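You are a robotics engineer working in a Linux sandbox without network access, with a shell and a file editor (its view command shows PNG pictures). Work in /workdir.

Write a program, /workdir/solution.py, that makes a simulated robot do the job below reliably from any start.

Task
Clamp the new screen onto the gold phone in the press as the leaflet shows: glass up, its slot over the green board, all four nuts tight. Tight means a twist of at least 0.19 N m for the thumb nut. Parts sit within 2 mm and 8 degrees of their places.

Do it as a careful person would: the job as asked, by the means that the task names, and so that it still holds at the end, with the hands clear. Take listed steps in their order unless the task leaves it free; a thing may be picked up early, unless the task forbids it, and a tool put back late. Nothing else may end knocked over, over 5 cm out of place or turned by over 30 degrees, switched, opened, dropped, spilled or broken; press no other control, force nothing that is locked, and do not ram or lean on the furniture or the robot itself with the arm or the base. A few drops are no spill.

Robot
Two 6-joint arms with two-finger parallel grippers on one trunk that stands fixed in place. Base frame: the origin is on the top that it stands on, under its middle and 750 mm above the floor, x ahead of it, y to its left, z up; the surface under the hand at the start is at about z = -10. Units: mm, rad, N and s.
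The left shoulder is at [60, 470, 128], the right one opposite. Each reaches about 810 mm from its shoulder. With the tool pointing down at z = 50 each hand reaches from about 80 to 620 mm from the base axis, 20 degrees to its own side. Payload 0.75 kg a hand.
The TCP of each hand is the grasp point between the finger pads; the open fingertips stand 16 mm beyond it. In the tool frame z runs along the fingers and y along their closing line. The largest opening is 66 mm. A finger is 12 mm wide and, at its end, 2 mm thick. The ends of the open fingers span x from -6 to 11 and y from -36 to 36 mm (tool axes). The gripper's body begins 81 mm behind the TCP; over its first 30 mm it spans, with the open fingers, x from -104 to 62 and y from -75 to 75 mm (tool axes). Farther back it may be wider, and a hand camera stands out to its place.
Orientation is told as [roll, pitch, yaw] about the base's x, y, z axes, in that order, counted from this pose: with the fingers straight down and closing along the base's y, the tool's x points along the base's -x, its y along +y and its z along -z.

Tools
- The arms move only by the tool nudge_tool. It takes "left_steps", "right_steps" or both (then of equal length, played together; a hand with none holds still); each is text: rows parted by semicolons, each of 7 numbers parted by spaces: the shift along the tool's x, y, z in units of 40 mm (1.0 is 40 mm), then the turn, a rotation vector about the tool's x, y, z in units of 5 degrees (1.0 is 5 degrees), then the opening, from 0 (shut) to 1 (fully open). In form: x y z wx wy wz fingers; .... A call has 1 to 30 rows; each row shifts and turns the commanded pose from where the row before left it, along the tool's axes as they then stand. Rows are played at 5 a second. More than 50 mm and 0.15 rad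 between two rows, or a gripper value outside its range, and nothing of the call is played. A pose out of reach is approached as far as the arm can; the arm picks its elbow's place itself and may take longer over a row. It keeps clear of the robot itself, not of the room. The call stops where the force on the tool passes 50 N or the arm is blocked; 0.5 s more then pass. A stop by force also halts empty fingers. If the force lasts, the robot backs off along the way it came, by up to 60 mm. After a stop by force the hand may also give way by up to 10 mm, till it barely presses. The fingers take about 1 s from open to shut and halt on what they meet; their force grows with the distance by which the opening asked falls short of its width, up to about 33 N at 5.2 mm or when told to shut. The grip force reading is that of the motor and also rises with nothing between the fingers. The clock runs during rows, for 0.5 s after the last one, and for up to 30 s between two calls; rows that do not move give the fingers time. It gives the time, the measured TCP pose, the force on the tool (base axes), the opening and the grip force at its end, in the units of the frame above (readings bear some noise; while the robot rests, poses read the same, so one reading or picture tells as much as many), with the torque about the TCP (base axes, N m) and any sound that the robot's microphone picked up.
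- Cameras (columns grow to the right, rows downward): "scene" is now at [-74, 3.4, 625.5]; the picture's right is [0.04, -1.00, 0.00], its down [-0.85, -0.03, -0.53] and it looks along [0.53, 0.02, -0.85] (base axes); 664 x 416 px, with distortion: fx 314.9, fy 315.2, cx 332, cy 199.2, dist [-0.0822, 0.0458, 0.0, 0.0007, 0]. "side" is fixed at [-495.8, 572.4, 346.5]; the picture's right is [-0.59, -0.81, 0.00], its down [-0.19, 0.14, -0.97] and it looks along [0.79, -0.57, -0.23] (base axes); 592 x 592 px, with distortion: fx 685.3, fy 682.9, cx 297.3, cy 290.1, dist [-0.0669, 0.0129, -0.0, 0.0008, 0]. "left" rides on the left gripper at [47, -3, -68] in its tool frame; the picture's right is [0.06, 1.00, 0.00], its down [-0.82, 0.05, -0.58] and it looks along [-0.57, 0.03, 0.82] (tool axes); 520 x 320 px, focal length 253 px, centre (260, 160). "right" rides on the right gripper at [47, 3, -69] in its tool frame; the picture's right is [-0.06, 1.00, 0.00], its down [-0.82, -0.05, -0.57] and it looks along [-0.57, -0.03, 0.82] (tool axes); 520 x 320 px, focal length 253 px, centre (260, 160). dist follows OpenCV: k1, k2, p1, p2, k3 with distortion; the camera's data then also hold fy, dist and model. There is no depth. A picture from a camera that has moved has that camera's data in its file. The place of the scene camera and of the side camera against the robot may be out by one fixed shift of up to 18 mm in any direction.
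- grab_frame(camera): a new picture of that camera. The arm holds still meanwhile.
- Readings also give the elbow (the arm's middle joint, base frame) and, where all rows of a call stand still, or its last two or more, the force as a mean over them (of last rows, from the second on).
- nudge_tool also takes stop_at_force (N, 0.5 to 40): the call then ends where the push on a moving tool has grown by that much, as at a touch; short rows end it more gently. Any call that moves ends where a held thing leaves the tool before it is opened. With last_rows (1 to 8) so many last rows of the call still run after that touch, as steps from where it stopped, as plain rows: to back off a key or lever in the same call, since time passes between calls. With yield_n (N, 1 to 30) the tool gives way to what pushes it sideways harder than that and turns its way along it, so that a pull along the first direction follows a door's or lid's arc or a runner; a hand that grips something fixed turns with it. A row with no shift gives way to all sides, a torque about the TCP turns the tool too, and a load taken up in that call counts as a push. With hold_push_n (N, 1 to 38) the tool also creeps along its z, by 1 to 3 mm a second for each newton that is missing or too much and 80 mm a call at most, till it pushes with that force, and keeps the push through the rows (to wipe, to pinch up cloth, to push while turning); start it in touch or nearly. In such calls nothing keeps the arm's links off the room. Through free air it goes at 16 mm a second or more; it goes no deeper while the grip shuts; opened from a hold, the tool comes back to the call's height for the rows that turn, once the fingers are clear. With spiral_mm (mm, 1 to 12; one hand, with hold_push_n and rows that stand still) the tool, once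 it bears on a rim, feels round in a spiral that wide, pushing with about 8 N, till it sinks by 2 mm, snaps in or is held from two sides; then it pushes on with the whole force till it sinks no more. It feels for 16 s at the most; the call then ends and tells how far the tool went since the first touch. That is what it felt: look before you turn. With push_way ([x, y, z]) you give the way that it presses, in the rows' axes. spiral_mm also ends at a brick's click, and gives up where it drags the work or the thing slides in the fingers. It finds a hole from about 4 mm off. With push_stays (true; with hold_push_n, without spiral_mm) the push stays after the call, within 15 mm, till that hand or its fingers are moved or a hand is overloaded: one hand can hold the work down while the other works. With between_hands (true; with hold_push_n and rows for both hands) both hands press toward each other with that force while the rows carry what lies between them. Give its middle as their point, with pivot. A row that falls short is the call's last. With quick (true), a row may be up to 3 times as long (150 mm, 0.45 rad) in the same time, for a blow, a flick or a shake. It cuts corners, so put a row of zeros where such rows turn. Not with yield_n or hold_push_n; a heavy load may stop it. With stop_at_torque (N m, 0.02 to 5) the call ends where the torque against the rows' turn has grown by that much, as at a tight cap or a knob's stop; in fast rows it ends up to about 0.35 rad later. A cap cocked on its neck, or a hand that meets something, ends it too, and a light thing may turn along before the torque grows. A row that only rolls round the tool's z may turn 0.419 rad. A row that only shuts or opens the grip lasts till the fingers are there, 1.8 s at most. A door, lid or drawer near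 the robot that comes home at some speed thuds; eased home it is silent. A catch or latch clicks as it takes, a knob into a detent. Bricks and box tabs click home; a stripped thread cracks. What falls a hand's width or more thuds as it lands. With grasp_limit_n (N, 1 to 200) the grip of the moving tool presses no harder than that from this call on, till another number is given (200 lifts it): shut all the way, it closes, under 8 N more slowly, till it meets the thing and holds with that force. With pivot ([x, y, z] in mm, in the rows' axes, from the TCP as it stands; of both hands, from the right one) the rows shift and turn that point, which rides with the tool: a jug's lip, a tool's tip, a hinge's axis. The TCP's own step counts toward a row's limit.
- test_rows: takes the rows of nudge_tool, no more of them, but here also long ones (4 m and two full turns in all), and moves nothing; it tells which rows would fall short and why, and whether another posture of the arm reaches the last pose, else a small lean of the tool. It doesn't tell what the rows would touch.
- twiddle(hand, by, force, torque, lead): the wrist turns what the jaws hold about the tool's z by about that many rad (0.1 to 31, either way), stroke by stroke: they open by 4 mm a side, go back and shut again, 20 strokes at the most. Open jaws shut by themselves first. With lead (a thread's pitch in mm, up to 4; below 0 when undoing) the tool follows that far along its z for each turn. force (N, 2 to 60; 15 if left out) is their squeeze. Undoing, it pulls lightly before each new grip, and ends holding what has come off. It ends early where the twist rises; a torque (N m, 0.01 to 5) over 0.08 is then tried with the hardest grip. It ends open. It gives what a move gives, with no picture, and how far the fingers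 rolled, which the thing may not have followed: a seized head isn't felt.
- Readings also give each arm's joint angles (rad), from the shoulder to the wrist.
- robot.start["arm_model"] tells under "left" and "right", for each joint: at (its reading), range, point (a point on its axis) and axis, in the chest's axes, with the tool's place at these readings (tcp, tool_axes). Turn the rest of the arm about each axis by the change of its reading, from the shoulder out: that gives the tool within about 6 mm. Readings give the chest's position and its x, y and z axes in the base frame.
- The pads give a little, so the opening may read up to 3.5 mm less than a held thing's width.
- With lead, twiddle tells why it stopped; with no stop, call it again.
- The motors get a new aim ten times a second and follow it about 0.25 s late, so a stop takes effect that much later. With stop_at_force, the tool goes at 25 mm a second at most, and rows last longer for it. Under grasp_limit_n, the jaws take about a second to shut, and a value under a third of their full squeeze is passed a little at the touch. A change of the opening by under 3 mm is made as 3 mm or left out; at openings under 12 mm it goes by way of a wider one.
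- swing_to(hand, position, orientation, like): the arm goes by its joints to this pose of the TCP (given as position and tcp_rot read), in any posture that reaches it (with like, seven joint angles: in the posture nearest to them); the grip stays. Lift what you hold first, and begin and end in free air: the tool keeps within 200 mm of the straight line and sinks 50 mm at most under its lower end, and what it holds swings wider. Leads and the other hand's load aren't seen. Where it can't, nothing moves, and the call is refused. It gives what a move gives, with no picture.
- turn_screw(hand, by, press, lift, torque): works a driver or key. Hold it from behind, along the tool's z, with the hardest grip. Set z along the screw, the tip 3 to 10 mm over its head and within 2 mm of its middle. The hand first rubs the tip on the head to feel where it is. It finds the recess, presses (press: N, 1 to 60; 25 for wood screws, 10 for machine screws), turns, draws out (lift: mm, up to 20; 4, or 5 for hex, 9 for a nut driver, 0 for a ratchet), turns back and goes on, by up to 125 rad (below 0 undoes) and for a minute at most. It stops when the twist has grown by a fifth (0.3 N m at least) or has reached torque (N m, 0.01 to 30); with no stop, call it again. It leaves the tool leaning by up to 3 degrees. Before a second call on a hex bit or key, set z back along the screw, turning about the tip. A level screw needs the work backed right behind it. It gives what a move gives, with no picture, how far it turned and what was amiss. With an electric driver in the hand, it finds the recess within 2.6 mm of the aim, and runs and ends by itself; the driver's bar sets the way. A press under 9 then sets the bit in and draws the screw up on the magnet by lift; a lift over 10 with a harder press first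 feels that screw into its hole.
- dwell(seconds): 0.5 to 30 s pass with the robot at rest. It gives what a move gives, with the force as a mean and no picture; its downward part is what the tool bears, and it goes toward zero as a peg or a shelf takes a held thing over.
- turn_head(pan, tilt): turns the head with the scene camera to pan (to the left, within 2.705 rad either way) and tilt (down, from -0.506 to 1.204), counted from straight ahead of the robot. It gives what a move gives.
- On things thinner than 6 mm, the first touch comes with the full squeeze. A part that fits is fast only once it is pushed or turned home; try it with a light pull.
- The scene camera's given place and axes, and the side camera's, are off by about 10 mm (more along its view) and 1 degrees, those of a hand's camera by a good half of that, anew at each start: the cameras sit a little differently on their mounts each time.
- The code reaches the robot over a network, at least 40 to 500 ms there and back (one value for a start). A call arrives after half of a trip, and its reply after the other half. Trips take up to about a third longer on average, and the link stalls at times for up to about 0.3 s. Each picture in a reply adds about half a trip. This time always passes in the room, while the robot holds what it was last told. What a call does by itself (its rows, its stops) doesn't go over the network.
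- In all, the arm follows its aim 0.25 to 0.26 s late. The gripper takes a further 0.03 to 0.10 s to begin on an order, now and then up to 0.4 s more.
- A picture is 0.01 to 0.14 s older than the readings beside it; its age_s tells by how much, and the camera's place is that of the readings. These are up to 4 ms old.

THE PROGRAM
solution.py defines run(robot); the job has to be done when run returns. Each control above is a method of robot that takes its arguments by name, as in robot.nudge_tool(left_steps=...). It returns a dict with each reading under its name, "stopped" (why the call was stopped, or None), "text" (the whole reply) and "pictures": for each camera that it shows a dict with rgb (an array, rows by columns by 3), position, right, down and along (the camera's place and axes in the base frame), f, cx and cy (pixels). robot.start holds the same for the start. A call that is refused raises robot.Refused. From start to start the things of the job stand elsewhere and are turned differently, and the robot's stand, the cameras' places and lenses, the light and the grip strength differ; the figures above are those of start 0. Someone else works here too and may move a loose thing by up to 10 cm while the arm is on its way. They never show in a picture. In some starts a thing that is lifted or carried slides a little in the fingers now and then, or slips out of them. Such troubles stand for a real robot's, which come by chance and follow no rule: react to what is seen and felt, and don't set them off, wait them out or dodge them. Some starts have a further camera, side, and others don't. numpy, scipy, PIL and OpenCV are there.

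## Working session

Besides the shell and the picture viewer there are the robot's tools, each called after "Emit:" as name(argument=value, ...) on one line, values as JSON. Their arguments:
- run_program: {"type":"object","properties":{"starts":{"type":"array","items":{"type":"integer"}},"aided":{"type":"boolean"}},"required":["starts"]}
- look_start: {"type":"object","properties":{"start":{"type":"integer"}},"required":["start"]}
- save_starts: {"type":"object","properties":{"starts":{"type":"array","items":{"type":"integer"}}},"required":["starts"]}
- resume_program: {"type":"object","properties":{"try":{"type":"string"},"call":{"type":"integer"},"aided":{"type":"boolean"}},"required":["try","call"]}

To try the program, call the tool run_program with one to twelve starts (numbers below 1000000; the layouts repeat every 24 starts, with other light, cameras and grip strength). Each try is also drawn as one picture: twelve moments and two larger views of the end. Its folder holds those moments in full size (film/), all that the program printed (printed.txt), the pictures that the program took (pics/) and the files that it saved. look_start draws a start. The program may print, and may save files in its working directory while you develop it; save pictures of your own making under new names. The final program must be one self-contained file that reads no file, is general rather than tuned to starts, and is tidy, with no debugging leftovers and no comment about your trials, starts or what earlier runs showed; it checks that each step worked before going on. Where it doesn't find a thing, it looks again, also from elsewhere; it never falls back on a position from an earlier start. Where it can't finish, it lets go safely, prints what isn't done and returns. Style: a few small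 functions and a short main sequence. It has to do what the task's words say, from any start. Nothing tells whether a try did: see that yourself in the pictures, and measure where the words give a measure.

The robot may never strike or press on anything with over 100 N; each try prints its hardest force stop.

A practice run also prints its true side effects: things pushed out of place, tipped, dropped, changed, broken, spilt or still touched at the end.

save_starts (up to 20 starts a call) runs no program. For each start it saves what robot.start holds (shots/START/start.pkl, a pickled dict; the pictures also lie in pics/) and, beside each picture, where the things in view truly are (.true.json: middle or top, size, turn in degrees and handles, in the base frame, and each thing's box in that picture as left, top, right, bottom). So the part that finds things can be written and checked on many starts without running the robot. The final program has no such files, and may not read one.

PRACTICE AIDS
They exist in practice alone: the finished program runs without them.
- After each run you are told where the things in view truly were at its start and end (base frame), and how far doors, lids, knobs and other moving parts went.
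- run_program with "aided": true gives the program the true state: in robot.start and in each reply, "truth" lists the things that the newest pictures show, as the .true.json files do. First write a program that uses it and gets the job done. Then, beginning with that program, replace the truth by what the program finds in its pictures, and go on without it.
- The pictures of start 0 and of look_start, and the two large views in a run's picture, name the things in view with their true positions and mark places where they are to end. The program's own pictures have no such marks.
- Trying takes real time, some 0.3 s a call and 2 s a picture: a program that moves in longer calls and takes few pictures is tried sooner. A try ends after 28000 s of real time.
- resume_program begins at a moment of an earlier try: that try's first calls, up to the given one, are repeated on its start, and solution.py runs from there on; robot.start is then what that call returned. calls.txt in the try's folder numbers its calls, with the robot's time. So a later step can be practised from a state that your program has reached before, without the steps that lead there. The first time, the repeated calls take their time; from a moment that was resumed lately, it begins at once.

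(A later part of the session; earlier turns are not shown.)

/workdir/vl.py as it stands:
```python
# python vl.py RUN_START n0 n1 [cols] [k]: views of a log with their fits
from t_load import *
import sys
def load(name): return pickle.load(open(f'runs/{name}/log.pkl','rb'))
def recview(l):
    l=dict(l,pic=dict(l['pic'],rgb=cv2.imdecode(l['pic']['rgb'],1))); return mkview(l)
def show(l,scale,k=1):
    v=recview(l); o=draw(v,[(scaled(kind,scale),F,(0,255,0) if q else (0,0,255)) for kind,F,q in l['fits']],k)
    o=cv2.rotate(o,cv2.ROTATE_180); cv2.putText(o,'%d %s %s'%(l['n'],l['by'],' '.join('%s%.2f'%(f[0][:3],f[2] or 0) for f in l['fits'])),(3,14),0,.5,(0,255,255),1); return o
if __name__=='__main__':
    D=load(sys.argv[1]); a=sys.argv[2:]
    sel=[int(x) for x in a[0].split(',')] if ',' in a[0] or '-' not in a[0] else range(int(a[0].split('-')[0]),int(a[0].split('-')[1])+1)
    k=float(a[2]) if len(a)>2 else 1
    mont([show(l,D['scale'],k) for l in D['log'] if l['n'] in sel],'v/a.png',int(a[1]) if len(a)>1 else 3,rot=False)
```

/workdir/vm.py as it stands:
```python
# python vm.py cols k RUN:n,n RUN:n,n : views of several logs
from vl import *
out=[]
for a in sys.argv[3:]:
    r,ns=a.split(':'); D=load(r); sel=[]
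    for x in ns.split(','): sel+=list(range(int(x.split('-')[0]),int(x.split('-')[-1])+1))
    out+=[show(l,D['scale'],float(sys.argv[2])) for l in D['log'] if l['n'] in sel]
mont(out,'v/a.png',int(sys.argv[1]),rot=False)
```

Emit:
run_program(starts=[148,150,162,163,166,168,169,170,171,173,176,188])

```text
start 148: the program ran to its end; ended at 2930 s after 1808 calls; force stops 0; side effects: none; picture: runs/073_start148/film.png
truly, at the start (base frame, mm): press base middle [245.0, -78.0, 29.0], turned -95.0 degrees; brass peg middle [429.0, 153.0, 10.0], turned -156.0 degrees; brass peg middle [128.0, 207.0, 10.0], turned -93.0 degrees; brass peg middle [332.0, 102.0, 10.0], turned 103.0 degrees; brass peg middle [100.0, 74.0, 10.0], turned 91.0 degrees; brass peg middle [369.0, 1.0, 10.0], turned -179.0 degrees; brass peg middle [322.0, 151.0, 10.0], turned -160.0 degrees; gold phone middle [325.0, -245.0, -5.0], turned -27.0 degrees; new screen middle [126.0, -258.0, 3.0], turned -3.0 degrees; blue rubber pad middle [210.0, -558.0, -6.0], turned -91.0 degrees; pressure plate middle [408.0, -482.0, -4.0], turned -1.0 degrees; red clamp bar middle [365.0, -105.0, -4.0], turned -8.0 degrees; red clamp bar middle [64.0, -112.0, -4.0], turned 65.0 degrees; yellow washer middle [295.0, 245.0, -6.0], turned -149.0 degrees; yellow washer middle [432.0, -66.0, -6.0], turned -31.0 degrees; yellow washer middle [93.0, 13.0, -6.0], turned 161.0 degrees
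truly, at the end (base frame, mm): press base middle [242.0, -83.0, 29.0], turned -96.0 degrees; brass peg middle [199.0, -131.0, 14.0], turned -46.0 degrees; brass peg middle [251.0, -12.0, 14.0], turned -85.0 degrees; brass peg middle [286.0, -35.0, 14.0], turned 97.0 degrees; brass peg middle [235.0, -154.0, 14.0], turned 64.0 degrees; brass peg middle [274.0, -140.0, 14.0], turned 162.0 degrees; brass peg middle [211.0, -27.0, 14.0], turned 124.0 degrees; gold phone middle [243.0, -83.0, 12.0], turned 84.0 degrees; new screen middle [242.0, -83.0, 18.0], turned 84.0 degrees; blue rubber pad middle [243.0, -82.0, 22.0], turned -96.0 degrees; pressure plate middle [242.0, -82.0, 30.0], turned 85.0 degrees; red clamp bar middle [239.0, -115.0, 41.0], turned -97.0 degrees; red clamp bar middle [246.0, -51.0, 41.0], turned 83.0 degrees; yellow washer middle [197.0, -46.0, 49.0], turned -123.0 degrees; yellow washer middle [289.0, -121.0, 49.0], turned -79.0 degrees; yellow washer middle [189.0, -109.0, 49.0], turned 125.0 degrees
   416 pad [ 203. -557.] q1.00 right 0 [-35.   0.   0.] cost 10.6 RELAY [ 270. -245.]
The screen is clamped and all four nuts are tight.
end: fitted 20 call 1808 t 5335 cpu 153 T8:53 T8:37 T8:50 T8:47 T10:51 T9:44 T10:28

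start 150: the program ran to its end; ended at 2707 s after 1640 calls; force stops 0; side effects: none; picture: runs/073_start150/film.png
truly, at the start (base frame, mm): press base middle [258.0, -45.0, 32.0], turned 5.0 degrees; brass peg middle [322.0, 207.0, 15.0], turned 165.0 degrees; brass peg middle [407.0, -41.0, 15.0], turned -118.0 degrees; brass peg middle [419.0, 301.0, 15.0], turned 149.0 degrees; brass peg middle [371.0, 32.0, 15.0], turned 150.0 degrees; brass peg middle [476.0, -90.0, 15.0], turned 154.0 degrees; brass peg middle [338.0, 65.0, 15.0], turned 84.0 degrees; gold phone middle [175.0, -193.0, 2.0], turned -139.0 degrees; new screen middle [235.0, -317.0, 11.0], turned 3.0 degrees; blue rubber pad middle [308.0, -542.0, 1.0], turned 59.0 degrees; pressure plate middle [415.0, -454.0, 3.0], turned 100.0 degrees; red clamp bar middle [415.0, -167.0, 3.0], turned -1.0 degrees; red clamp bar middle [468.0, -302.0, 3.0], turned -113.0 degrees; yellow washer middle [173.0, 237.0, 1.0], turned -22.0 degrees; yellow washer middle [410.0, 178.0, 1.0], turned -94.0 degrees; yellow washer middle [401.0, 112.0, 1.0], turned -142.0 degrees
truly, at the end (base frame, mm): press base middle [255.0, -67.0, 32.0], turned 6.0 degrees; brass peg middle [298.0, -28.0, 19.0], turned -4.0 degrees; brass peg middle [211.0, -106.0, 19.0], turned 172.0 degrees; brass peg middle [305.0, -96.0, 19.0], turned 53.0 degrees; brass peg middle [204.0, -38.0, 19.0], turned -119.0 degrees; brass peg middle [319.0, -60.0, 19.0], turned -167.0 degrees; brass peg middle [189.0, -74.0, 19.0], turned 81.0 degrees; gold phone middle [254.0, -67.0, 18.0], turned -174.0 degrees; new screen middle [253.0, -67.0, 22.0], turned 7.0 degrees; blue rubber pad middle [254.0, -67.0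, 26.0], turned 8.0 degrees; pressure plate middle [254.0, -67.0, 34.0], turned -174.0 degrees; red clamp bar middle [226.0, -71.0, 43.0], turned 6.0 degrees; red clamp bar middle [283.0, -64.0, 43.0], turned 6.0 degrees; yellow washer middle [221.0, -26.0, 51.0], turned -50.0 degrees; yellow washer middle [288.0, -110.0, 51.0], turned -134.0 degrees; yellow washer middle [279.0, -19.0, 51.0], turned 176.0 degrees
   !! stopped 589  row 5 (right hand): the held thing left the tool; the commanded pose is now the
589 the right arm was stopped: stopped in row 5 (right hand): the held thing left the tool; the commanded pose is now the measured one.
The screen is clamped and all four nuts are tight.
end: fitted 20 call 1640 t 5340 cpu 154 wa1.4 nu1.4 T10:42 T11:63 T10:43 T10:59 T10:60 T11:57 T10:62

start 162: the program ran to its end; ended at 2636 s after 1710 calls; force stops 0; side effects: none; picture: runs/073_start162/film.png
truly, at the start (base frame, mm): press base middle [301.0, -6.0, 29.0], turned -94.0 degrees; brass peg middle [197.0, 16.0, 12.0], turned -110.0 degrees; brass peg middle [393.0, 119.0, 12.0], turned -128.0 degrees; brass peg middle [397.0, 183.0, 12.0], turned -22.0 degrees; brass peg middle [414.0, 37.0, 12.0], turned 122.0 degrees; brass peg middle [111.0, -113.0, 12.0], turned -22.0 degrees; brass peg middle [359.0, 229.0, 12.0], turned -145.0 degrees; gold phone middle [261.0, -157.0, -1.0], turned 3.0 degrees; new screen middle [322.0, -271.0, 7.0], turned 23.0 degrees; blue rubber pad middle [349.0, -463.0, -2.0], turned 71.0 degrees; pressure plate middle [489.0, -352.0, 0.0], turned -48.0 degrees; red clamp bar middle [423.0, -49.0, 0.0], turned 13.0 degrees; red clamp bar middle [138.0, -255.0, 0.0], turned 34.0 degrees; yellow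 washer middle [369.0, -144.0, -2.0], turned 76.0 degrees; yellow washer middle [439.0, 163.0, -2.0], turned -15.0 degrees; yellow washer middle [276.0, 355.0, -2.0], turned 168.0 degrees
truly, at the end (base frame, mm): press base middle [299.0, 0.0, 29.0], turned -97.0 degrees; brass peg middle [308.0, 66.0, 16.0], turned -144.0 degrees; brass peg middle [340.0, 43.0, 16.0], turned -41.0 degrees; brass peg middle [259.0, -43.0, 16.0], turned 115.0 degrees; brass peg middle [291.0, -66.0, 16.0], turned -52.0 degrees; brass peg middle [271.0, 52.0, 16.0], turned 127.0 degrees; gold phone middle [299.0, -1.0, 14.0], turned 84.0 degrees; new screen middle [299.0, 0.0, 19.0], turned 82.0 degrees; blue rubber pad middle [298.0, 2.0, 23.0], turned 83.0 degrees; pressure plate middle [298.0, 0.0, 31.0], turned 82.0 degrees; red clamp bar middle [303.0, 29.0, 41.0], turned -97.0 degrees; red clamp bar middle [295.0, -29.0, 41.0], turned -98.0 degrees; yellow washer middle [341.0, -35.0, 48.0], turned 16.0 degrees; yellow washer middle [257.0, 35.0, 48.0], turned 11.0 degrees; yellow washer middle [249.0, -23.0, 48.0], turned -166.0 degrees; yellow washer middle [348.0, 23.0, 48.0], turned -1.0 degrees
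The screen is clamped and all four nuts are tight.
end: fitted 20 call 1710 t 5742 cpu 138 pa1.5 nu1.2 T11:33 T11:33 T12:58 T11:34 T12:40 T12:44 T14:41

start 163: the program ran to its end; ended at 3108 s after 1916 calls; force stops 0; side effects: press base is still touched; picture: runs/073_start163/film.png
truly, at the start (base frame, mm): press base middle [247.0, 2.0, 24.0], turned -94.0 degrees; brass peg middle [423.0, 55.0, 8.0], turned 52.0 degrees; brass peg middle [425.0, 178.0, 8.0], turned 13.0 degrees; brass peg middle [331.0, 181.0, 8.0], turned 154.0 degrees; brass peg middle [376.0, 177.0, 8.0], turned -152.0 degrees; brass peg middle [145.0, 179.0, 8.0], turned 105.0 degrees; brass peg middle [375.0, 375.0, 8.0], turned 34.0 degrees; gold phone middle [45.0, -121.0, -5.0], turned -6.0 degrees; new screen middle [360.0, -276.0, 3.0], turned 22.0 degrees; blue rubber pad middle [554.0, -306.0, -6.0], turned 51.0 degrees; pressure plate middle [407.0, -454.0, -4.0], turned -68.0 degrees; red clamp bar middle [450.0, -49.0, -4.0], turned -175.0 degrees; red clamp bar middle [87.0, -331.0, -4.0], turned 69.0 degrees; yellow washer middle [132.0, 28.0, -6.0], turned -29.0 degrees; yellow washer middle [391.0, -30.0, -6.0], turned 137.0 degrees; yellow washer middle [423.0, 261.0, -6.0], turned -167.0 degrees
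truly, at the end (base frame, mm): press base middle [240.0, 12.0, 24.0], turned -101.0 degrees; brass peg middle [266.0, -41.0, 12.0], turned 155.0 degrees; brass peg middle [252.0, 75.0, 12.0], turned 4.0 degrees; brass peg middle [228.0, -52.0, 12.0], turned 125.0 degrees; brass peg middle [283.0, 52.0, 12.0], turned -175.0 degrees; brass peg middle [215.0, 64.0, 12.0], turned 65.0 degrees; brass peg middle [198.0, -28.0, 12.0], turned -178.0 degrees; gold phone middle [239.0, 11.0, 10.0], turned 79.0 degrees; new screen middle [242.0, 10.0, 15.0], turned 80.0 degrees; blue rubber pad middle [240.0, 11.0, 19.0], turned -100.0 degrees; pressure plate middle [241.0, 11.0, 26.0], turned 79.0 degrees; red clamp bar middle [235.0, -16.0, 35.0], turned 80.0 degrees; red clamp bar middle [245.0, 41.0, 35.0], turned 79.0 degrees; yellow washer middle [279.0, -24.0, 43.0], turned -74.0 degrees; yellow washer middle [192.0, -8.0, 43.0], turned 67.0 degrees; yellow washer middle [290.0, 32.0, 43.0], turned -147.0 degrees
   389 phone [  44. -121.] q0.86 right 0.3 [0. 0. 0.] cost 3.1 RELAY [ 340. -140.]
   708 bar [  88. -332.] q0.84 right 0.6 [49.  0.  0.] cost 14.8 RELAY [340. -70.]
TIME LIMIT
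end: fitted 20 call 1916 t 6300 cpu 162 ba1.5 nu1.3 nu1.2 T16:65 T17:62 T18:45 T17:59

start 166: the program ran to its end; ended at 6573 s after 3509 calls; force stops 0; side effects: none; picture: runs/073_start166/film.png
truly, at the start (base frame, mm): press base middle [294.0, 11.0, 30.0], turned -89.0 degrees; brass peg middle [400.0, 225.0, 11.0], turned -20.0 degrees; brass peg middle [403.0, 71.0, 11.0], turned -173.0 degrees; brass peg middle [92.0, 57.0, 11.0], turned -168.0 degrees; brass peg middle [179.0, 26.0, 11.0], turned 28.0 degrees; brass peg middle [88.0, 232.0, 11.0], turned -135.0 degrees; brass peg middle [357.0, 337.0, 11.0], turned 118.0 degrees; gold phone middle [158.0, -182.0, -4.0], turned -106.0 degrees; new screen middle [330.0, -265.0, 4.0], turned -21.0 degrees; blue rubber pad middle [267.0, -418.0, -5.0], turned 66.0 degrees; pressure plate middle [561.0, -345.0, -3.0], turned -119.0 degrees; red clamp bar middle [440.0, -6.0, -3.0], turned 0.0 degrees; red clamp bar middle [454.0, -198.0, -3.0], turned -11.0 degrees; yellow washer middle [181.0, 158.0, -5.0], turned 93.0 degrees; yellow washer middle [371.0, -130.0, -5.0], turned -120.0 degrees; yellow washer middle [334.0, 285.0, -5.0], turned 168.0 degrees
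truly, at the end (base frame, mm): press base middle [294.0, 11.0, 30.0], turned -89.0 degrees; brass peg middle [293.0, 85.0, 15.0], turned -46.0 degrees; brass peg middle [332.0, 65.0, 15.0], turned -173.0 degrees; brass peg middle [334.0, -42.0, 15.0], turned 88.0 degrees; brass peg middle [319.0, -68.0, 13.0], turned 92.0 degrees; brass peg middle [255.0, 64.0, 15.0], turned -164.0 degrees; brass peg middle [256.0, -43.0, 15.0], turned -93.0 degrees; gold phone middle [295.0, 10.0, 14.0], turned -89.0 degrees; new screen middle [294.0, 2.0, 19.0], turned -89.0 degrees; blue rubber pad middle [267.0, -418.0, -5.0], turned 66.0 degrees; pressure plate middle [561.0, -345.0, -3.0], turned -119.0 degrees; red clamp bar middle [440.0, -6.0, -3.0], turned 0.0 degrees; red clamp bar middle [454.0, -198.0, -3.0], turned -11.0 degrees; yellow washer middle [181.0, 158.0, -5.0], turned 93.0 degrees; yellow washer middle [371.0, -130.0, -5.0], turned -120.0 degrees; yellow washer middle [334.0, 285.0, -5.0], turned 168.0 degrees
s place.
   901 toppled peg [294. 671.] q0.26 left 0.72 [4. 0. 0.] cost 9.8 RELAY [ 305. -140.]
   1075 toppled peg [252. 438.] q0.29 left -0.15 [4. 0. 0.] cost 10.8 RELAY [ 289.8 -155.2]
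1125 no grasp takes a peg to its place.
   1279 toppled peg [294. 671.] q0.26 left 0.6 [4. 0. 0.] cost 9.4 RELAY [ 305. -140.]
   1453 toppled peg [252. 439.] q0.13 left -0.15 [4. 0. 0.] cost 10.8 RELAY [ 289.8 -155.2]
   1503 toppled peg [294. 671.] q0.11 left 0.6 [4. 0. 0.] cost 9.5 RELAY [ 305. -140.]
1559 no grasp takes a peg to its place.
   1722 toppled peg [253. 438.] q0.07 left 0.3 [-2.  0. -2.] cost 12.6 RELAY [ 326.5 -140. ]
   1779 toppled peg [293. 671.] q-0.02 left 0.6 [4. 0. 0.] cost 10.1 RELAY [ 305. -140.]
1883 no grasp takes a peg to its place.
1933 no grasp takes a peg to its place.
   1987 toppled peg [294. 667.] q-0.10 left 0.72 [4. 0. 0.] cost 11.0 RELAY [ 305. -140.]
   2148 toppled peg [256. 438.] q-0.11 left -0.15 [4. 0. 0.] cost 11.6 RELAY [ 289.8 -155.2]
2204 no grasp takes a peg to its place.
   2254 toppled peg [401. 607.] q0.28 left 0.6 [4. 0. 0.] cost 9.5 RELAY [ 305. -140.]
   2403 toppled peg [252. 438.] q-0.18 left 0.3 [-2.  0. -2.] cost 12.6 RELAY [ 326.5 -140. ]
   2454 toppled peg [294. 671.] q-0.25 left 0.72 [4. 0. 0.] cost 10.5 RELAY [ 305. -140.]
   2574 toppled peg [254. 438.] q-0.28 left 0.6 [-2.  0. -2.] cost 13.4 RELAY [ 289.8 -155.2]
2623 no grasp takes a peg to its place.
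   2868 toppled peg [294. 667.] q-0.33 left 0.72 [4. 0. 0.] cost 12.0 RELAY [ 305. -140.]
   3039 toppled peg [252. 439.] q-0.33 left 0.6 [-2.  0. -2.] cost 14.0 RELAY [ 326.5 -140. ]
3087 no grasp takes a peg to its place.
3137 no grasp takes a peg to its place.
   3187 toppled peg [401. 607.] q0.19 left 0.72 [4. 0. 0.] cost 8.8 RELAY [ 305. -140.]
   3241 toppled peg [294. 671.] q-0.40 left 0.72 [4. 0. 0.] cost 12.4 RELAY [ 305. -140.]
   3361 toppled peg [257. 438.] q-0.45 left 0.6 [-2.  0. -2.] cost 13.6 RELAY [ 289.8 -155.2]
   3410 toppled peg [397. 607.] q0.11 left 0.72 [4. 0. 0.] cost 10.2 RELAY [ 305. -140.]
   3458 toppled peg [402. 607.] q-0.03 left 0.6 [4. 0. 0.] cost 9.9 RELAY [ 305. -140.]
3506 no grasp takes a peg to its place.
Stopping, since a step failed again and again.
Not done: a peg is not in its place; a screen is not in its place; a pad is not in its place; a plate is not in its place; a bar is not in its place; a washer is not in its place; a nut is not in its place; the nuts are not all tight.
end: fitted 6 call 3509 t 5608 cpu 1971

start 168: the program ran to its end; ended at 4857 s after 3126 calls; force stops 0; side effects: press base is still touched; picture: runs/073_start168/film.png
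truly, at the start (base frame, mm): press base middle [305.0, 21.0, 25.0], turned -90.0 degrees; brass peg middle [257.0, 131.0, 8.0], turned 27.0 degrees; brass peg middle [327.0, 255.0, -4.0], turned -61.0 degrees; brass peg middle [314.0, 326.0, 8.0], turned 31.0 degrees; brass peg middle [50.0, 199.0, 8.0], turned -168.0 degrees; brass peg middle [516.0, 330.0, 8.0], turned -102.0 degrees; brass peg middle [292.0, -109.0, 8.0], turned 102.0 degrees; gold phone middle [178.0, -165.0, -6.0], turned 21.0 degrees; new screen middle [290.0, -234.0, 3.0], turned 5.0 degrees; blue rubber pad middle [241.0, -406.0, -7.0], turned -68.0 degrees; pressure plate middle [370.0, -291.0, -5.0], turned 6.0 degrees; red clamp bar middle [511.0, -216.0, -5.0], turned 19.0 degrees; red clamp bar middle [392.0, -159.0, -5.0], turned 0.0 degrees; yellow washer middle [304.0, 238.0, -7.0], turned -84.0 degrees; yellow washer middle [412.0, 119.0, -7.0], turned -171.0 degrees; yellow washer middle [161.0, 73.0, -7.0], turned -8.0 degrees
truly, at the end (base frame, mm): press base middle [210.0, -57.0, 25.0], turned -53.0 degrees; brass peg middle [153.0, -40.0, 12.0], turned -38.0 degrees; brass peg middle [266.0, -74.0, 11.0], turned -67.0 degrees; brass peg middle [208.0, 2.0, 11.0], turned -68.0 degrees; brass peg middle [170.0, -4.0, 11.0], turned -35.0 degrees; brass peg middle [210.0, -116.0, 11.0], turned 52.0 degrees; brass peg middle [249.0, -109.0, 11.0], turned 140.0 degrees; gold phone middle [210.0, -57.0, 10.0], turned 126.0 degrees; new screen middle [208.0, -57.0, 15.0], turned 127.0 degrees; blue rubber pad middle [209.0, -58.0, 19.0], turned 127.0 degrees; pressure plate middle [208.0, -58.0, 27.0], turned 127.0 degrees; red clamp bar middle [192.0, -32.0, 37.0], turned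 -53.0 degrees; red clamp bar middle [228.0, -80.0, 37.0], turned -53.0 degrees; yellow washer middle [229.0, -5.0, 44.0], turned 179.0 degrees; yellow washer middle [155.0, -60.0, 44.0], turned 88.0 degrees; yellow washer middle [265.0, -52.0, 44.0], turned -42.0 degrees
   259 toppled peg [330. 257.] q0.61 left 0.6 [4. 0. 0.] cost 7.0 RELAY [410.  35.]
397 the screen lies too far off in the hand.
  STOCK 658 9 -> 8
   779 toppled peg [381.  69.] q0.41 left -0.15 [4. 0. 0.] cost 19.9 RELAY [410.  -19.2]
   783 toppled peg [382.  67.] q0.42 left -0.15 [4. 0. 0.] cost 10.0 RELAY [410.  -19.2]
   807 toppled peg [413.  -5.] q0.75 left 0.72 [4. 0. 0.] cost 6.4 RELAY [410.  70.]
922 the peg does not go in.
1024 the peg does not go in.
1197 the peg has turned in the fingers.
   1216 toppled peg [382.  66.] q0.83 left 0 [-2.  0. -2.] cost 5.1 RELAY [375.  -19.2]
   1239 toppled peg [375.   1.] q0.77 left 0.72 [4. 0. 0.] cost 6.7 RELAY [340. 105.]
   1265 toppled peg [316. 205.] q0.75 left 0.6 [4. 0. 0.] cost 9.5 RELAY [375.   0.]
   1308 toppled peg [317. 205.] q0.73 left 0.6 [4. 0. 0.] cost 11.2 RELAY [375.   0.]
1422 the peg does not go in.
1527 the peg does not go in.
1639 the peg does not go in.
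1823 the peg does not go in.
1933 the peg does not go in.
2056 the peg does not go in.
2122 the peg has turned in the fingers.
   2237 toppled peg [339.   1.] q0.71 left 0.6 [4. 0. 0.] cost 7.6 RELAY [305.  35.]
TIME LIMIT
end: fitted 20 call 3126 t 6300 cpu 496 pl1.3 ba1.5 nu1.2

start 169: the program ran to its end; ended at 2016 s after 1441 calls; force stops 0; side effects: none; picture: runs/073_start169/film.png
truly, at the start (base frame, mm): press base middle [211.0, -217.0, 37.0], turned 5.0 degrees; brass peg middle [361.0, 48.0, 25.0], turned 147.0 degrees; brass peg middle [370.0, -60.0, 19.0], turned -156.0 degrees; brass peg middle [335.0, -34.0, 19.0], turned -43.0 degrees; brass peg middle [406.0, -243.0, 19.0], turned 1.0 degrees; brass peg middle [349.0, -206.0, 19.0], turned -97.0 degrees; brass peg middle [297.0, 102.0, 19.0], turned 158.0 degrees; gold phone middle [317.0, -346.0, 4.0], turned -14.0 degrees; new screen middle [339.0, -448.0, 12.0], turned 0.0 degrees; blue rubber pad middle [177.0, -592.0, 3.0], turned 63.0 degrees; pressure plate middle [518.0, -446.0, 5.0], turned 12.0 degrees; red clamp bar middle [462.0, -123.0, 5.0], turned -149.0 degrees; red clamp bar middle [468.0, -323.0, 5.0], turned 32.0 degrees; yellow washer middle [461.0, 6.0, 3.0], turned -158.0 degrees; yellow washer middle [144.0, 42.0, 3.0], turned -31.0 degrees; yellow washer middle [368.0, 46.0, 3.0], turned -106.0 degrees
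truly, at the end (base frame, mm): press base middle [210.0, -220.0, 37.0], turned 6.0 degrees; brass peg middle [162.0, -264.0, 23.0], turned 51.0 degrees; brass peg middle [258.0, -176.0, 23.0], turned -60.0 degrees; brass peg middle [153.0, -188.0, 23.0], turned -72.0 degrees; brass peg middle [282.0, -212.0, 23.0], turned 40.0 degrees; brass peg middle [138.0, -228.0, 23.0], turned -68.0 degrees; brass peg middle [267.0, -252.0, 23.0], turned -34.0 degrees; gold phone middle [211.0, -219.0, 22.0], turned 7.0 degrees; new screen middle [209.0, -221.0, 27.0], turned 7.0 degrees; blue rubber pad middle [211.0, -220.0, 31.0], turned -173.0 degrees; pressure plate middle [209.0, -220.0, 40.0], turned 7.0 degrees; red clamp bar middle [242.0, -216.0, 50.0], turned -173.0 degrees; red clamp bar middle [178.0, -224.0, 50.0], turned -173.0 degrees; yellow washer middle [183.0, -274.0, 59.0], turned 75.0 degrees; yellow washer middle [172.0, -174.0, 59.0], turned -13.0 degrees; yellow washer middle [248.0, -266.0, 59.0], turned -61.0 degrees
125 the peg has turned in the fingers.
   522 pad [ 177. -593.] q0.91 right 0.3 [-18.   0.   0.] cost 6.4 RELAY [ 270. -350.]
1246 a nut is not where it was.
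1264 a nut is not where it was.
1282 a nut is not where it was.
1300 a nut is not where it was.
1385 a nut is not where it was.
1396 a nut is not where it was.
1403 a nut is not where it was.
1410 a nut is not where it was.
1417 a nut is not where it was.
1424 a nut is not where it was.
1431 a nut is not where it was.
1438 a nut is not where it was.
Stopping, since a step failed again and again.
Not done: the nuts are not all tight.
end: fitted 20 call 1441 t 2636 cpu 170 ph1.3 pa1.3 pl1.3 nu1.7

start 170: the program ran to its end; ended at 2807 s after 2046 calls; force stops 0; side effects: none; picture: runs/073_start170/film.png
truly, at the start (base frame, mm): press base middle [179.0, 31.0, 33.0], turned -174.0 degrees; brass peg middle [473.0, 37.0, 16.0], turned -177.0 degrees; brass peg middle [62.0, 61.0, 16.0], turned -87.0 degrees; brass peg middle [171.0, 261.0, 16.0], turned 62.0 degrees; brass peg middle [289.0, 133.0, 16.0], turned -94.0 degrees; brass peg middle [458.0, 306.0, 16.0], turned -29.0 degrees; brass peg middle [230.0, 308.0, 16.0], turned -116.0 degrees; gold phone middle [179.0, -127.0, 3.0], turned -179.0 degrees; new screen middle [236.0, -243.0, 11.0], turned 3.0 degrees; blue rubber pad middle [203.0, -380.0, 2.0], turned -55.0 degrees; pressure plate middle [497.0, -313.0, 4.0], turned -105.0 degrees; red clamp bar middle [349.0, -154.0, 4.0], turned -172.0 degrees; red clamp bar middle [468.0, -119.0, 4.0], turned -176.0 degrees; yellow washer middle [72.0, 326.0, 2.0], turned -62.0 degrees; yellow washer middle [317.0, 349.0, 2.0], turned 48.0 degrees; yellow washer middle [344.0, 164.0, 2.0], turned 92.0 degrees
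truly, at the end (base frame, mm): press base middle [177.0, 33.0, 33.0], turned -174.0 degrees; brass peg middle [220.0, 71.0, 20.0], turned 18.0 degrees; brass peg middle [128.0, 62.0, 20.0], turned -96.0 degrees; brass peg middle [135.0, -5.0, 20.0], turned 62.0 degrees; brass peg middle [242.0, 39.0, 20.0], turned -119.0 degrees; brass peg middle [113.0, 26.0, 20.0], turned -39.0 degrees; brass peg middle [227.0, 4.0, 20.0], turned 173.0 degrees; gold phone middle [176.0, 32.0, 18.0], turned -174.0 degrees; new screen middle [179.0, 34.0, 23.0], turned -175.0 degrees; blue rubber pad middle [178.0, 34.0, 27.0], turned 6.0 degrees; pressure plate middle [178.0, 34.0, 34.0], turned -174.0 degrees; red clamp bar middle [206.0, 36.0, 43.0], turned -175.0 degrees; red clamp bar middle [149.0, 31.0, 43.0], turned -175.0 degrees; yellow washer middle [202.0, 80.0, 51.0], turned -62.0 degrees; yellow washer middle [145.0, 74.0, 51.0], turned -6.0 degrees; yellow washer middle [154.0, -14.0, 51.0], turned 50.0 degrees
299 the peg has turned in the fingers.
  STOCK 306 4 -> 5
   657 pad [ 201. -379.] q0.96 right 0.3 [-35.   0.   0.] cost 10.2 RELAY [ 235. -105.]
1666 a nut is not where it was.
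The screen is clamped and all four nuts are tight.
end: fitted 20 call 2046 t 5504 cpu 206 ba2.3 nu1.3 T12:60 T12:65 T12:53 T12:52 T12:47 T12:65 T13:49

start 171: the program ran to its end; ended at 3689 s after 2126 calls; force stops 0; side effects: none; picture: runs/073_start171/film.png
truly, at the start (base frame, mm): press base middle [229.0, 64.0, 30.0], turned 1.0 degrees; brass peg middle [393.0, 203.0, 12.0], turned 178.0 degrees; brass peg middle [238.0, 329.0, 12.0], turned 163.0 degrees; brass peg middle [342.0, 203.0, 12.0], turned -86.0 degrees; brass peg middle [408.0, 243.0, 12.0], turned 33.0 degrees; brass peg middle [449.0, 234.0, 12.0], turned 170.0 degrees; brass peg middle [396.0, -215.0, 12.0], turned -163.0 degrees; gold phone middle [128.0, -81.0, -1.0], turned 50.0 degrees; new screen middle [268.0, -210.0, 7.0], turned 25.0 degrees; blue rubber pad middle [161.0, -328.0, -2.0], turned -170.0 degrees; pressure plate middle [448.0, -315.0, 0.0], turned 41.0 degrees; red clamp bar middle [304.0, -66.0, 0.0], turned -92.0 degrees; red clamp bar middle [452.0, -101.0, 0.0], turned -3.0 degrees; yellow washer middle [408.0, 342.0, -2.0], turned 131.0 degrees; yellow washer middle [229.0, 373.0, -2.0], turned -78.0 degrees; yellow washer middle [306.0, 290.0, -2.0], turned 50.0 degrees
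truly, at the end (base frame, mm): press base middle [230.0, 69.0, 30.0], turned 1.0 degrees; brass peg middle [183.0, 33.0, 16.0], turned 167.0 degrees; brass peg middle [164.0, 68.0, 16.0], turned 136.0 degrees; brass peg middle [182.0, 104.0, 16.0], turned -45.0 degrees; brass peg middle [297.0, 71.0, 16.0], turned 13.0 degrees; brass peg middle [280.0, 35.0, 16.0], turned 46.0 degrees; brass peg middle [278.0, 105.0, 16.0], turned -122.0 degrees; gold phone middle [231.0, 70.0, 15.0], turned -178.0 degrees; new screen middle [229.0, 70.0, 20.0], turned -179.0 degrees; blue rubber pad middle [230.0, 70.0, 24.0], turned -178.0 degrees; pressure plate middle [231.0, 70.0, 31.0], turned 2.0 degrees; red clamp bar middle [260.0, 70.0, 41.0], turned 1.0 degrees; red clamp bar middle [200.0, 68.0, 41.0], turned 1.0 degrees; yellow washer middle [201.0, 22.0, 49.0], turned 56.0 degrees; yellow washer middle [199.0, 115.0, 49.0], turned -132.0 degrees; yellow washer middle [259.0, 116.0, 49.0], turned 52.0 degrees
   573 pad [ 158. -329.] q0.90 right -0.45 [18.  0.  0.] cost 8.0 RELAY [375.  70.]
   !! stopped 648  row 9 (right hand): the held thing left the tool; the commanded pose is now the
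648 the right arm was stopped: stopped in row 9 (right hand): the held thing left the tool; the commanded pose is now the measured one.
The screen is clamped and all four nuts are tight.
end: fitted 20 call 2126 t 6163 cpu 220 pa1.5 ba1.8 T12:68 T11:54 T12:78 T12:78 T12:56 T12:67 T12:55

start 173: the program ran to its end; ended at 3190 s after 2268 calls; force stops 0; side effects: press base is still touched; press nut2 is still touched; picture: runs/073_start173/film.png
truly, at the start (base frame, mm): press base middle [168.0, -61.0, 29.0], turned -109.0 degrees; brass peg middle [325.0, 94.0, 12.0], turned 51.0 degrees; brass peg middle [145.0, 133.0, 12.0], turned -81.0 degrees; brass peg middle [282.0, 250.0, 12.0], turned -31.0 degrees; brass peg middle [345.0, 59.0, 12.0], turned -115.0 degrees; brass peg middle [111.0, 272.0, 12.0], turned -16.0 degrees; brass peg middle [331.0, 203.0, 12.0], turned -160.0 degrees; gold phone middle [240.0, -216.0, -1.0], turned -5.0 degrees; new screen middle [242.0, -334.0, 7.0], turned -5.0 degrees; blue rubber pad middle [344.0, -465.0, -2.0], turned 47.0 degrees; pressure plate middle [519.0, -427.0, 0.0], turned -152.0 degrees; red clamp bar middle [43.0, -221.0, 0.0], turned 142.0 degrees; red clamp bar middle [380.0, -245.0, 0.0], turned -167.0 degrees; yellow washer middle [363.0, 163.0, -2.0], turned 100.0 degrees; yellow washer middle [296.0, -26.0, -2.0], turned 39.0 degrees; yellow washer middle [420.0, 183.0, -2.0], turned 132.0 degrees
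truly, at the end (base frame, mm): press base middle [157.0, -64.0, 29.0], turned -118.0 degrees; brass peg middle [105.0, -89.0, 16.0], turned 110.0 degrees; brass peg middle [126.0, -121.0, 16.0], turned -105.0 degrees; brass peg middle [165.0, -122.0, 16.0], turned 51.0 degrees; brass peg middle [150.0, -7.0, 16.0], turned 163.0 degrees; brass peg middle [210.0, -38.0, 16.0], turned -42.0 degrees; brass peg middle [188.0, -7.0, 16.0], turned 167.0 degrees; gold phone middle [157.0, -65.0, 15.0], turned 62.0 degrees; new screen middle [157.0, -63.0, 19.0], turned 62.0 degrees; blue rubber pad middle [157.0, -64.0, 23.0], turned 62.0 degrees; pressure plate middle [157.0, -64.0, 31.0], turned -118.0 degrees; red clamp bar middle [171.0, -38.0, 40.0], turned -119.0 degrees; red clamp bar middle [143.0, -90.0, 40.0], turned -119.0 degrees; yellow washer middle [132.0, -17.0, 48.0], turned 129.0 degrees; yellow washer middle [211.0, -60.0, 48.0], turned -51.0 degrees; yellow washer middle [103.0, -69.0, 48.0], turned 144.0 degrees
443 the screen lies too far off in the hand.
1377 a nut is not where it was.
1555 a nut is not where it was.
TIME LIMIT
end: fitted 20 call 2268 t 6305 cpu 220 ph1.6 pa1.3 wa1.4 nu1.3 nu1.3 T8:31 T10:23 T19:29 T22:36 T11:27 T12:38

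start 176: the program ran to its end; ended at 3027 s after 2044 calls; force stops 0; side effects: press base is still touched; picture: runs/073_start176/film.png
truly, at the start (base frame, mm): press base middle [288.0, -22.0, 31.0], turned -91.0 degrees; brass peg middle [474.0, 194.0, 14.0], turned 121.0 degrees; brass peg middle [404.0, -67.0, 14.0], turned 38.0 degrees; brass peg middle [180.0, -59.0, 14.0], turned 40.0 degrees; brass peg middle [148.0, 68.0, 14.0], turned -78.0 degrees; brass peg middle [351.0, 161.0, 14.0], turned -115.0 degrees; brass peg middle [355.0, 103.0, 14.0], turned -170.0 degrees; gold phone middle [350.0, -178.0, 1.0], turned -13.0 degrees; new screen middle [224.0, -317.0, 9.0], turned 36.0 degrees; blue rubber pad middle [259.0, -457.0, 0.0], turned 161.0 degrees; pressure plate middle [485.0, -408.0, 1.0], turned -52.0 degrees; red clamp bar middle [417.0, 8.0, 1.0], turned -135.0 degrees; red clamp bar middle [84.0, -138.0, 1.0], turned 151.0 degrees; yellow washer middle [338.0, -253.0, 0.0], turned -33.0 degrees; yellow washer middle [359.0, 317.0, 0.0], turned -115.0 degrees; yellow washer middle [445.0, 153.0, 0.0], turned 160.0 degrees
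truly, at the end (base frame, mm): press base middle [285.0, -26.0, 31.0], turned -94.0 degrees; brass peg middle [254.0, 23.0, 17.0], turned 52.0 degrees; brass peg middle [281.0, -90.0, 17.0], turned 40.0 degrees; brass peg middle [248.0, -71.0, 17.0], turned 75.0 degrees; brass peg middle [316.0, -75.0, 17.0], turned -108.0 degrees; brass peg middle [289.0, 39.0, 17.0], turned 162.0 degrees; brass peg middle [322.0, 20.0, 17.0], turned -173.0 degrees; gold phone middle [285.0, -26.0, 16.0], turned 86.0 degrees; new screen middle [285.0, -26.0, 21.0], turned 86.0 degrees; blue rubber pad middle [286.0, -26.0, 25.0], turned -95.0 degrees; pressure plate middle [285.0, -27.0, 32.0], turned 85.0 degrees; red clamp bar middle [286.0, 3.0, 42.0], turned -94.0 degrees; red clamp bar middle [283.0, -55.0, 42.0], turned 86.0 degrees; yellow washer middle [328.0, -58.0, 49.0], turned -70.0 degrees; yellow washer middle [241.0, 6.0, 49.0], turned -85.0 degrees; yellow washer middle [332.0, 0.0, 49.0], turned -162.0 degrees
TIME LIMIT
end: fitted 20 call 2044 t 6304 cpu 147 ph1.5 pa1.4 ba1.5 wa1.2 nu1.5 nu1.6 T14:35 T15:15 T18:45

start 188: the program ran to its end; ended at 3596 s after 2123 calls; force stops 0; side effects: press base is still touched; press nut2 is still touched; picture: runs/073_start188/film.png
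truly, at the start (base frame, mm): press base middle [201.0, 17.0, 26.0], turned -137.0 degrees; brass peg middle [341.0, 81.0, 9.0], turned -144.0 degrees; brass peg middle [347.0, 223.0, 9.0], turned 166.0 degrees; brass peg middle [387.0, 284.0, 9.0], turned 50.0 degrees; brass peg middle [363.0, 333.0, 9.0], turned -51.0 degrees; brass peg middle [303.0, 219.0, 15.0], turned -46.0 degrees; brass peg middle [404.0, 134.0, 9.0], turned 110.0 degrees; gold phone middle [357.0, -115.0, -4.0], turned 0.0 degrees; new screen middle [371.0, -209.0, 5.0], turned 0.0 degrees; blue rubber pad middle [190.0, -222.0, -5.0], turned -14.0 degrees; pressure plate middle [582.0, -293.0, -3.0], turned 34.0 degrees; red clamp bar middle [401.0, 51.0, -3.0], turned -150.0 degrees; red clamp bar middle [302.0, -324.0, -3.0], turned -89.0 degrees; yellow washer middle [84.0, 161.0, -5.0], turned 43.0 degrees; yellow washer middle [310.0, 225.0, -5.0], turned 85.0 degrees; yellow washer middle [420.0, 343.0, -5.0], turned 86.0 degrees
truly, at the end (base frame, mm): press base middle [202.0, 40.0, 26.0], turned -141.0 degrees; brass peg middle [152.0, 0.0, 13.0], turned -6.0 degrees; brass peg middle [187.0, -16.0, 13.0], turned 167.0 degrees; brass peg middle [259.0, 43.0, 13.0], turned -37.0 degrees; brass peg middle [217.0, 95.0, 13.0], turned 175.0 degrees; brass peg middle [145.0, 37.0, 13.0], turned 21.0 degrees; brass peg middle [252.0, 80.0, 13.0], turned -156.0 degrees; gold phone middle [202.0, 40.0, 11.0], turned 40.0 degrees; new screen middle [203.0, 40.0, 16.0], turned 40.0 degrees; blue rubber pad middle [203.0, 41.0, 20.0], turned 40.0 degrees; pressure plate middle [204.0, 41.0, 27.0], turned 40.0 degrees; red clamp bar middle [224.0, 58.0, 37.0], turned -141.0 degrees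; red clamp bar middle [180.0, 21.0, 37.0], turned 39.0 degrees; yellow washer middle [252.0, 23.0, 44.0], turned 97.0 degrees; yellow washer middle [151.0, 56.0, 44.0], turned 34.0 degrees; yellow washer middle [196.0, 92.0, 44.0], turned 52.0 degrees
  STOCK 331 7 -> 5
   367 toppled peg [298. 149.] q0.79 left 0.6 [4. 0. 0.] cost 6.2 RELAY [270. -70.]
   377 toppled peg [298. 149.] q0.75 left 0.72 [4. 0. 0.] cost 5.9 RELAY [270. -70.]
   433 toppled peg [198. -16.] q0.61 left 0.6 [4. 0. 0.] cost 10.7 RELAY [270. -70.]
   474 toppled peg [199. -16.] q0.44 left 0.6 [4. 0. 0.] cost 11.0 RELAY [270. -70.]
   !! stopped 678  row 5 (right hand): the held thing left the tool; the commanded pose is now the
678 the right arm was stopped: stopped in row 5 (right hand): the held thing left the tool; the commanded pose is now the measured one.
TIME LIMIT
end: fitted 20 call 2123 t 6301 cpu 285 ph1.6 wa1.5 T19:63 T20:59 T20:38 T20:58
```

```bash
cd /workdir; ./mk; ./tt 073_start169 1226 1266 | cut -c1-130 | grep -v "turn " | tail -42; rm -f v/a.png; python vm.py 3 1 073_start169:1246,1264,1396 073_start170:1666 073_start173:1377,1555
```

```text
1979 solution.py
 1227 refit nut 0.77 [-0.4 -0.8 -1.1 -0. -0. -6.1] z67.3
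 1228 grip 24.1 8.4
 1230 grip 40.9 0.2
 1233 refit nut 0.78 [ 0.2 0.4 -1.2 0. 0. 5.9] z66.1
 1234 move z61.8 [ 1.2 0.8 -0.3 0.4 -0.5 0.1] F [ 2.1 2.2 -2.9]
 1237 trim [-2.4 -1. ] moved [-2.9 -0.8]
 1238 grip 24.8 6.5
 1240 grip 39.5 0.1
 1241 move z110.0 [-1.8 -1.8 -1.5 -0.2 -0.1 0.7] F [ 0.4 -1.1 -4.5]
 1242 refit press 0.86 [ 0.2 -0.7 -0.2 -0.1 0.2 0.4] z-0.0
 1242 refit plate 0.94 [-0.2 0.6 0.3 -0. 0.1 0.2] z34.5
 SHIFT 1242 [-0.1 0.7] 1679.8 [47.75, 47.75, 47.75, 53.0]
step 20 nuts call 1242 t 2150
 1244 move z110.0 [-1.8 2. 1.3 0.4 -0.3 -0.2] F [ 1.9 5.9 -0.1]
 1245 move z92.9 [ 9.4 16.3 1.3 -0. -0.3 -0.1] F [1.4 5.1 2.1]
 1246 refit press 0.83 [ 0.1 -0.3 0.7 -0.1 0.3 -0. ] z0.6
 1246 refit nut 0.00 [0. 0. 0. 0. 0. 0.] z71.6
 TROUBLE 1246 see_nut
Setback: a nut is not where it was.
 1247 grip 51.4 0.0
 1248 move z110.0 [-0.3 -1.6 -1.1 -0.1 0.4 0.1] F [-1.3 1.4 -4.6]
 1249 move z190.0 [-1. 2.5 -2.8 0.3 0.4 0.2] F [-4.5 -0.3 -3.4]
 1251 move z88.0 [ 0.4 2.6 -8.4 -0.1 -0.1 0.5] F [ 0.9 1. -6.1]
 1253 move z190.0 [ 1.8 -4.5 -6.4 -1.6 1.5 -0.9] F [-5.7 1.5 -3.9]
 1254 move z200.6 [ 2.4 -0.1 1.2 -0.5 -0.5 -0.5] F [-2.6 -3.1 -2.8]
 1255 refit press 0.85 [-0. 0. 0.1 -0. 0.1 0. ] z0.4
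 1255 refit nut 0.77 [ 0.8 0.2 -1.6 -0. -0. 1.4] z63.9
 1255 refit nut 1.00 [-0.1 0.9 -0.8 0. 0. 1. ] z65.0
step 20 nuts call 1255 t 2221
 1256 move z190.0 [-0.7 1.1 -2.7 0.9 0.5 0.5] F [-5.8 -0.3 -3.4]
 1258 move z110.0 [ 2.7 4.4 -8.6 1.2 -0.7 0.2] F [-6.5 14.6 -1.7]
 1259 move z50.3 [ 0.8 -0.9 -1.8 0.2 0.2 0.1] F [ 1.9 -2.1 3.1]
 1260 take_hold z15.3 [-0.2 -0.5 1.6 0. 0.1 -0.1] F [ 1.4 -3. 4.2]
 1261 HOLD left [ 287.8 -156.6 13.5] [-0. 0.7 0.7] 19.4 t 2239 1733.5
 1262 move z110.0 [ 4.2 -2.1 -0.8 -0.7 -0.9 -0.3] F [-0.2 0. 2.5]
 1263 move z93.3 [ 9.1 14.6 -0.5 0.1 0. -0.4] F [4.2 5.6 0.8]
 1264 refit press 0.85 [-0.2 -0.3 0.2 -0.1 0.2 0.1] z0.6
 1264 refit nut 0.00 [0. 0. 0. 0. 0. 0.] z71.6
 TROUBLE 1264 see_nut
Setback: a nut is not where it was.
 1265 grip 50.8 0.2
 1266 move z110.0 [-1.2 -1. -0.7 -0.3 0.2 0.1] F [ 0.6 -0.8 -5.3]
```

View /workdir/v/a.png

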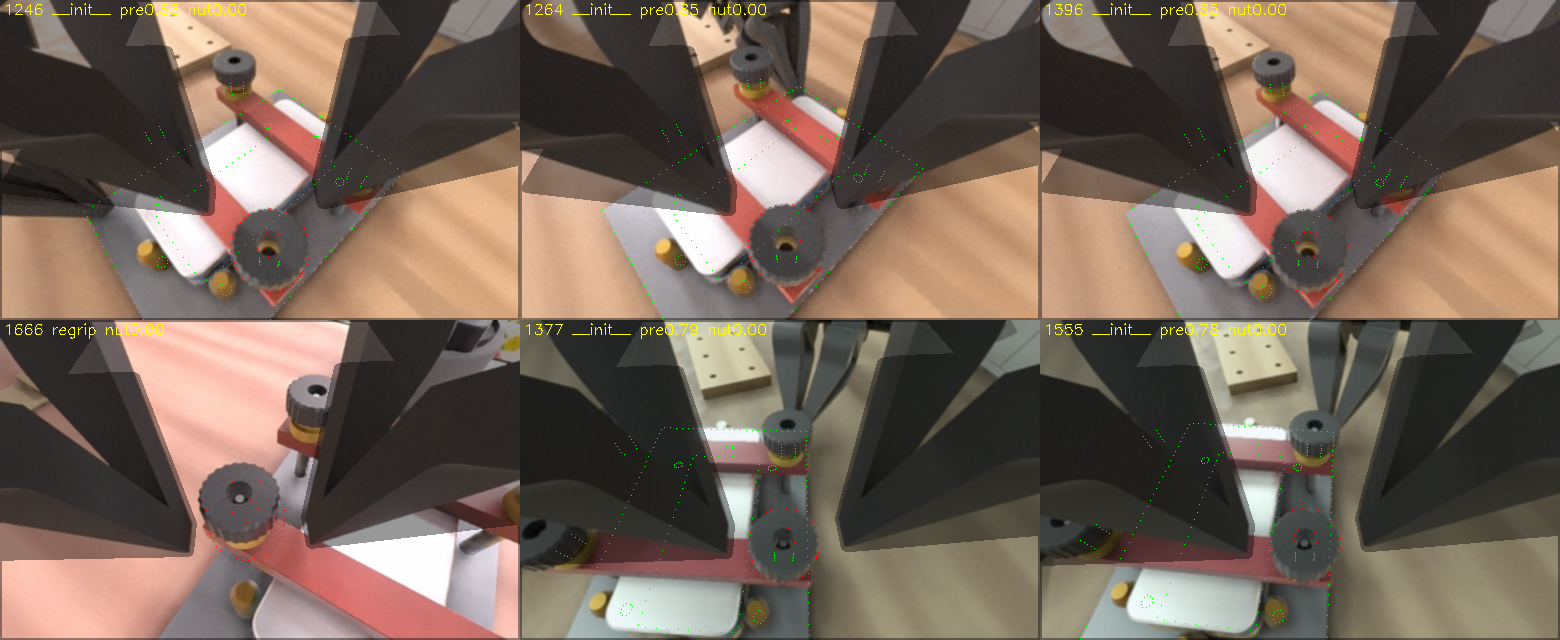

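```bash
cd /workdir; ./tt 073_start169 1314 1340 | cut -c1-110 | grep -v "turn " | tail -28; echo; ./tt 073_start166 0 2000 | grep -v "^ [0-9]" | sed -n '1,40p' | cut -c1-130 | grep -v "^step [0-5] peg call [0-9][0-9]* t [0-3]"
```

```text
step 0 peg call 54 t 85
survey 89 s 1.073 [291.3 9.6 -8.8] [ 741. -592.] 0.8 21
step 3 peg call 214 t 427
step 4 peg call 257 t 474
step 5 peg call 306 t 514
step 6 phone call 341 t 559
survey 392 s 1.073 [291.6 9.8 -8.8] [ 741. -592.] 0.8 15
step 7 screen call 466 t 751
 !! stopped 486 row 6 (right hand): the held thing left the tool; the commanded pose is now the
 TROUBLE 486 move
Setback: the right arm was stopped: stopped in row 6 (right hand): the held thing left the tool; the commanded pose is now the mea
 STOCK 493 7 -> 6
step 6 peg call 493 t 820
survey 535 s 1.073 [291.5 9.8 -8.6] [ 741. -592.] 0.8 top0.39 15
 TROUBLE 535 next_move
Setback: no grasp takes a peg to its place.
step 6 peg call 539 t 950
survey 585 s 1.073 [291.5 9.5 -8.8] [ 741. -592.] 0.8 peg0.75 15
survey 633 s 1.073 [291.5 9.5 -8.8] [ 741. -592.] 0.8 peg0.60 15
survey 681 s 1.073 [291.5 9.5 -8.8] [ 741. -592.] 0.8 top0.38 15
survey 851 s 1.073 [291.5 9.5 -8.8] [ 741. -592.] 0.8 top0.39 15
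 TROUBLE 851 next_move
Setback: no grasp takes a peg to its place.
step 6 peg call 855 t 1437
survey 901 s 1.073 [291.6 9.4 -8.8] [ 741. -592.] 0.8 top0.26 15
survey 957 s 1.073 [291.6 9.4 -8.8] [ 741. -592.] 0.8 top0.29 15
survey 1125 s 1.073 [291.6 9.4 -8.8] [ 741. -592.] 0.8 top0.25 15
 TROUBLE 1125 next_move
Setback: no grasp takes a peg to its place.
step 6 peg call 1129 t 1804
survey 1175 s 1.073 [291.4 9.7 -8.7] [ 741. -592.] 0.8 peg0.25 15
survey 1225 s 1.073 [291.4 9.7 -8.7] [ 741. -592.] 0.8 peg0.70 15
survey 1273 s 1.073 [291.4 9.7 -8.7] [ 741. -592.] 0.8 top0.26 15
survey 1335 s 1.073 [291.4 9.7 -8.7] [ 741. -592.] 0.8 top0.13 15
survey 1503 s 1.073 [291.4 9.7 -8.7] [ 741. -592.] 0.8 top0.11 15
survey 1559 s 1.073 [291.4 9.7 -8.7] [ 741. -592.] 0.8 top0.09 15
 TROUBLE 1559 next_move
Setback: no grasp takes a peg to its place.
```

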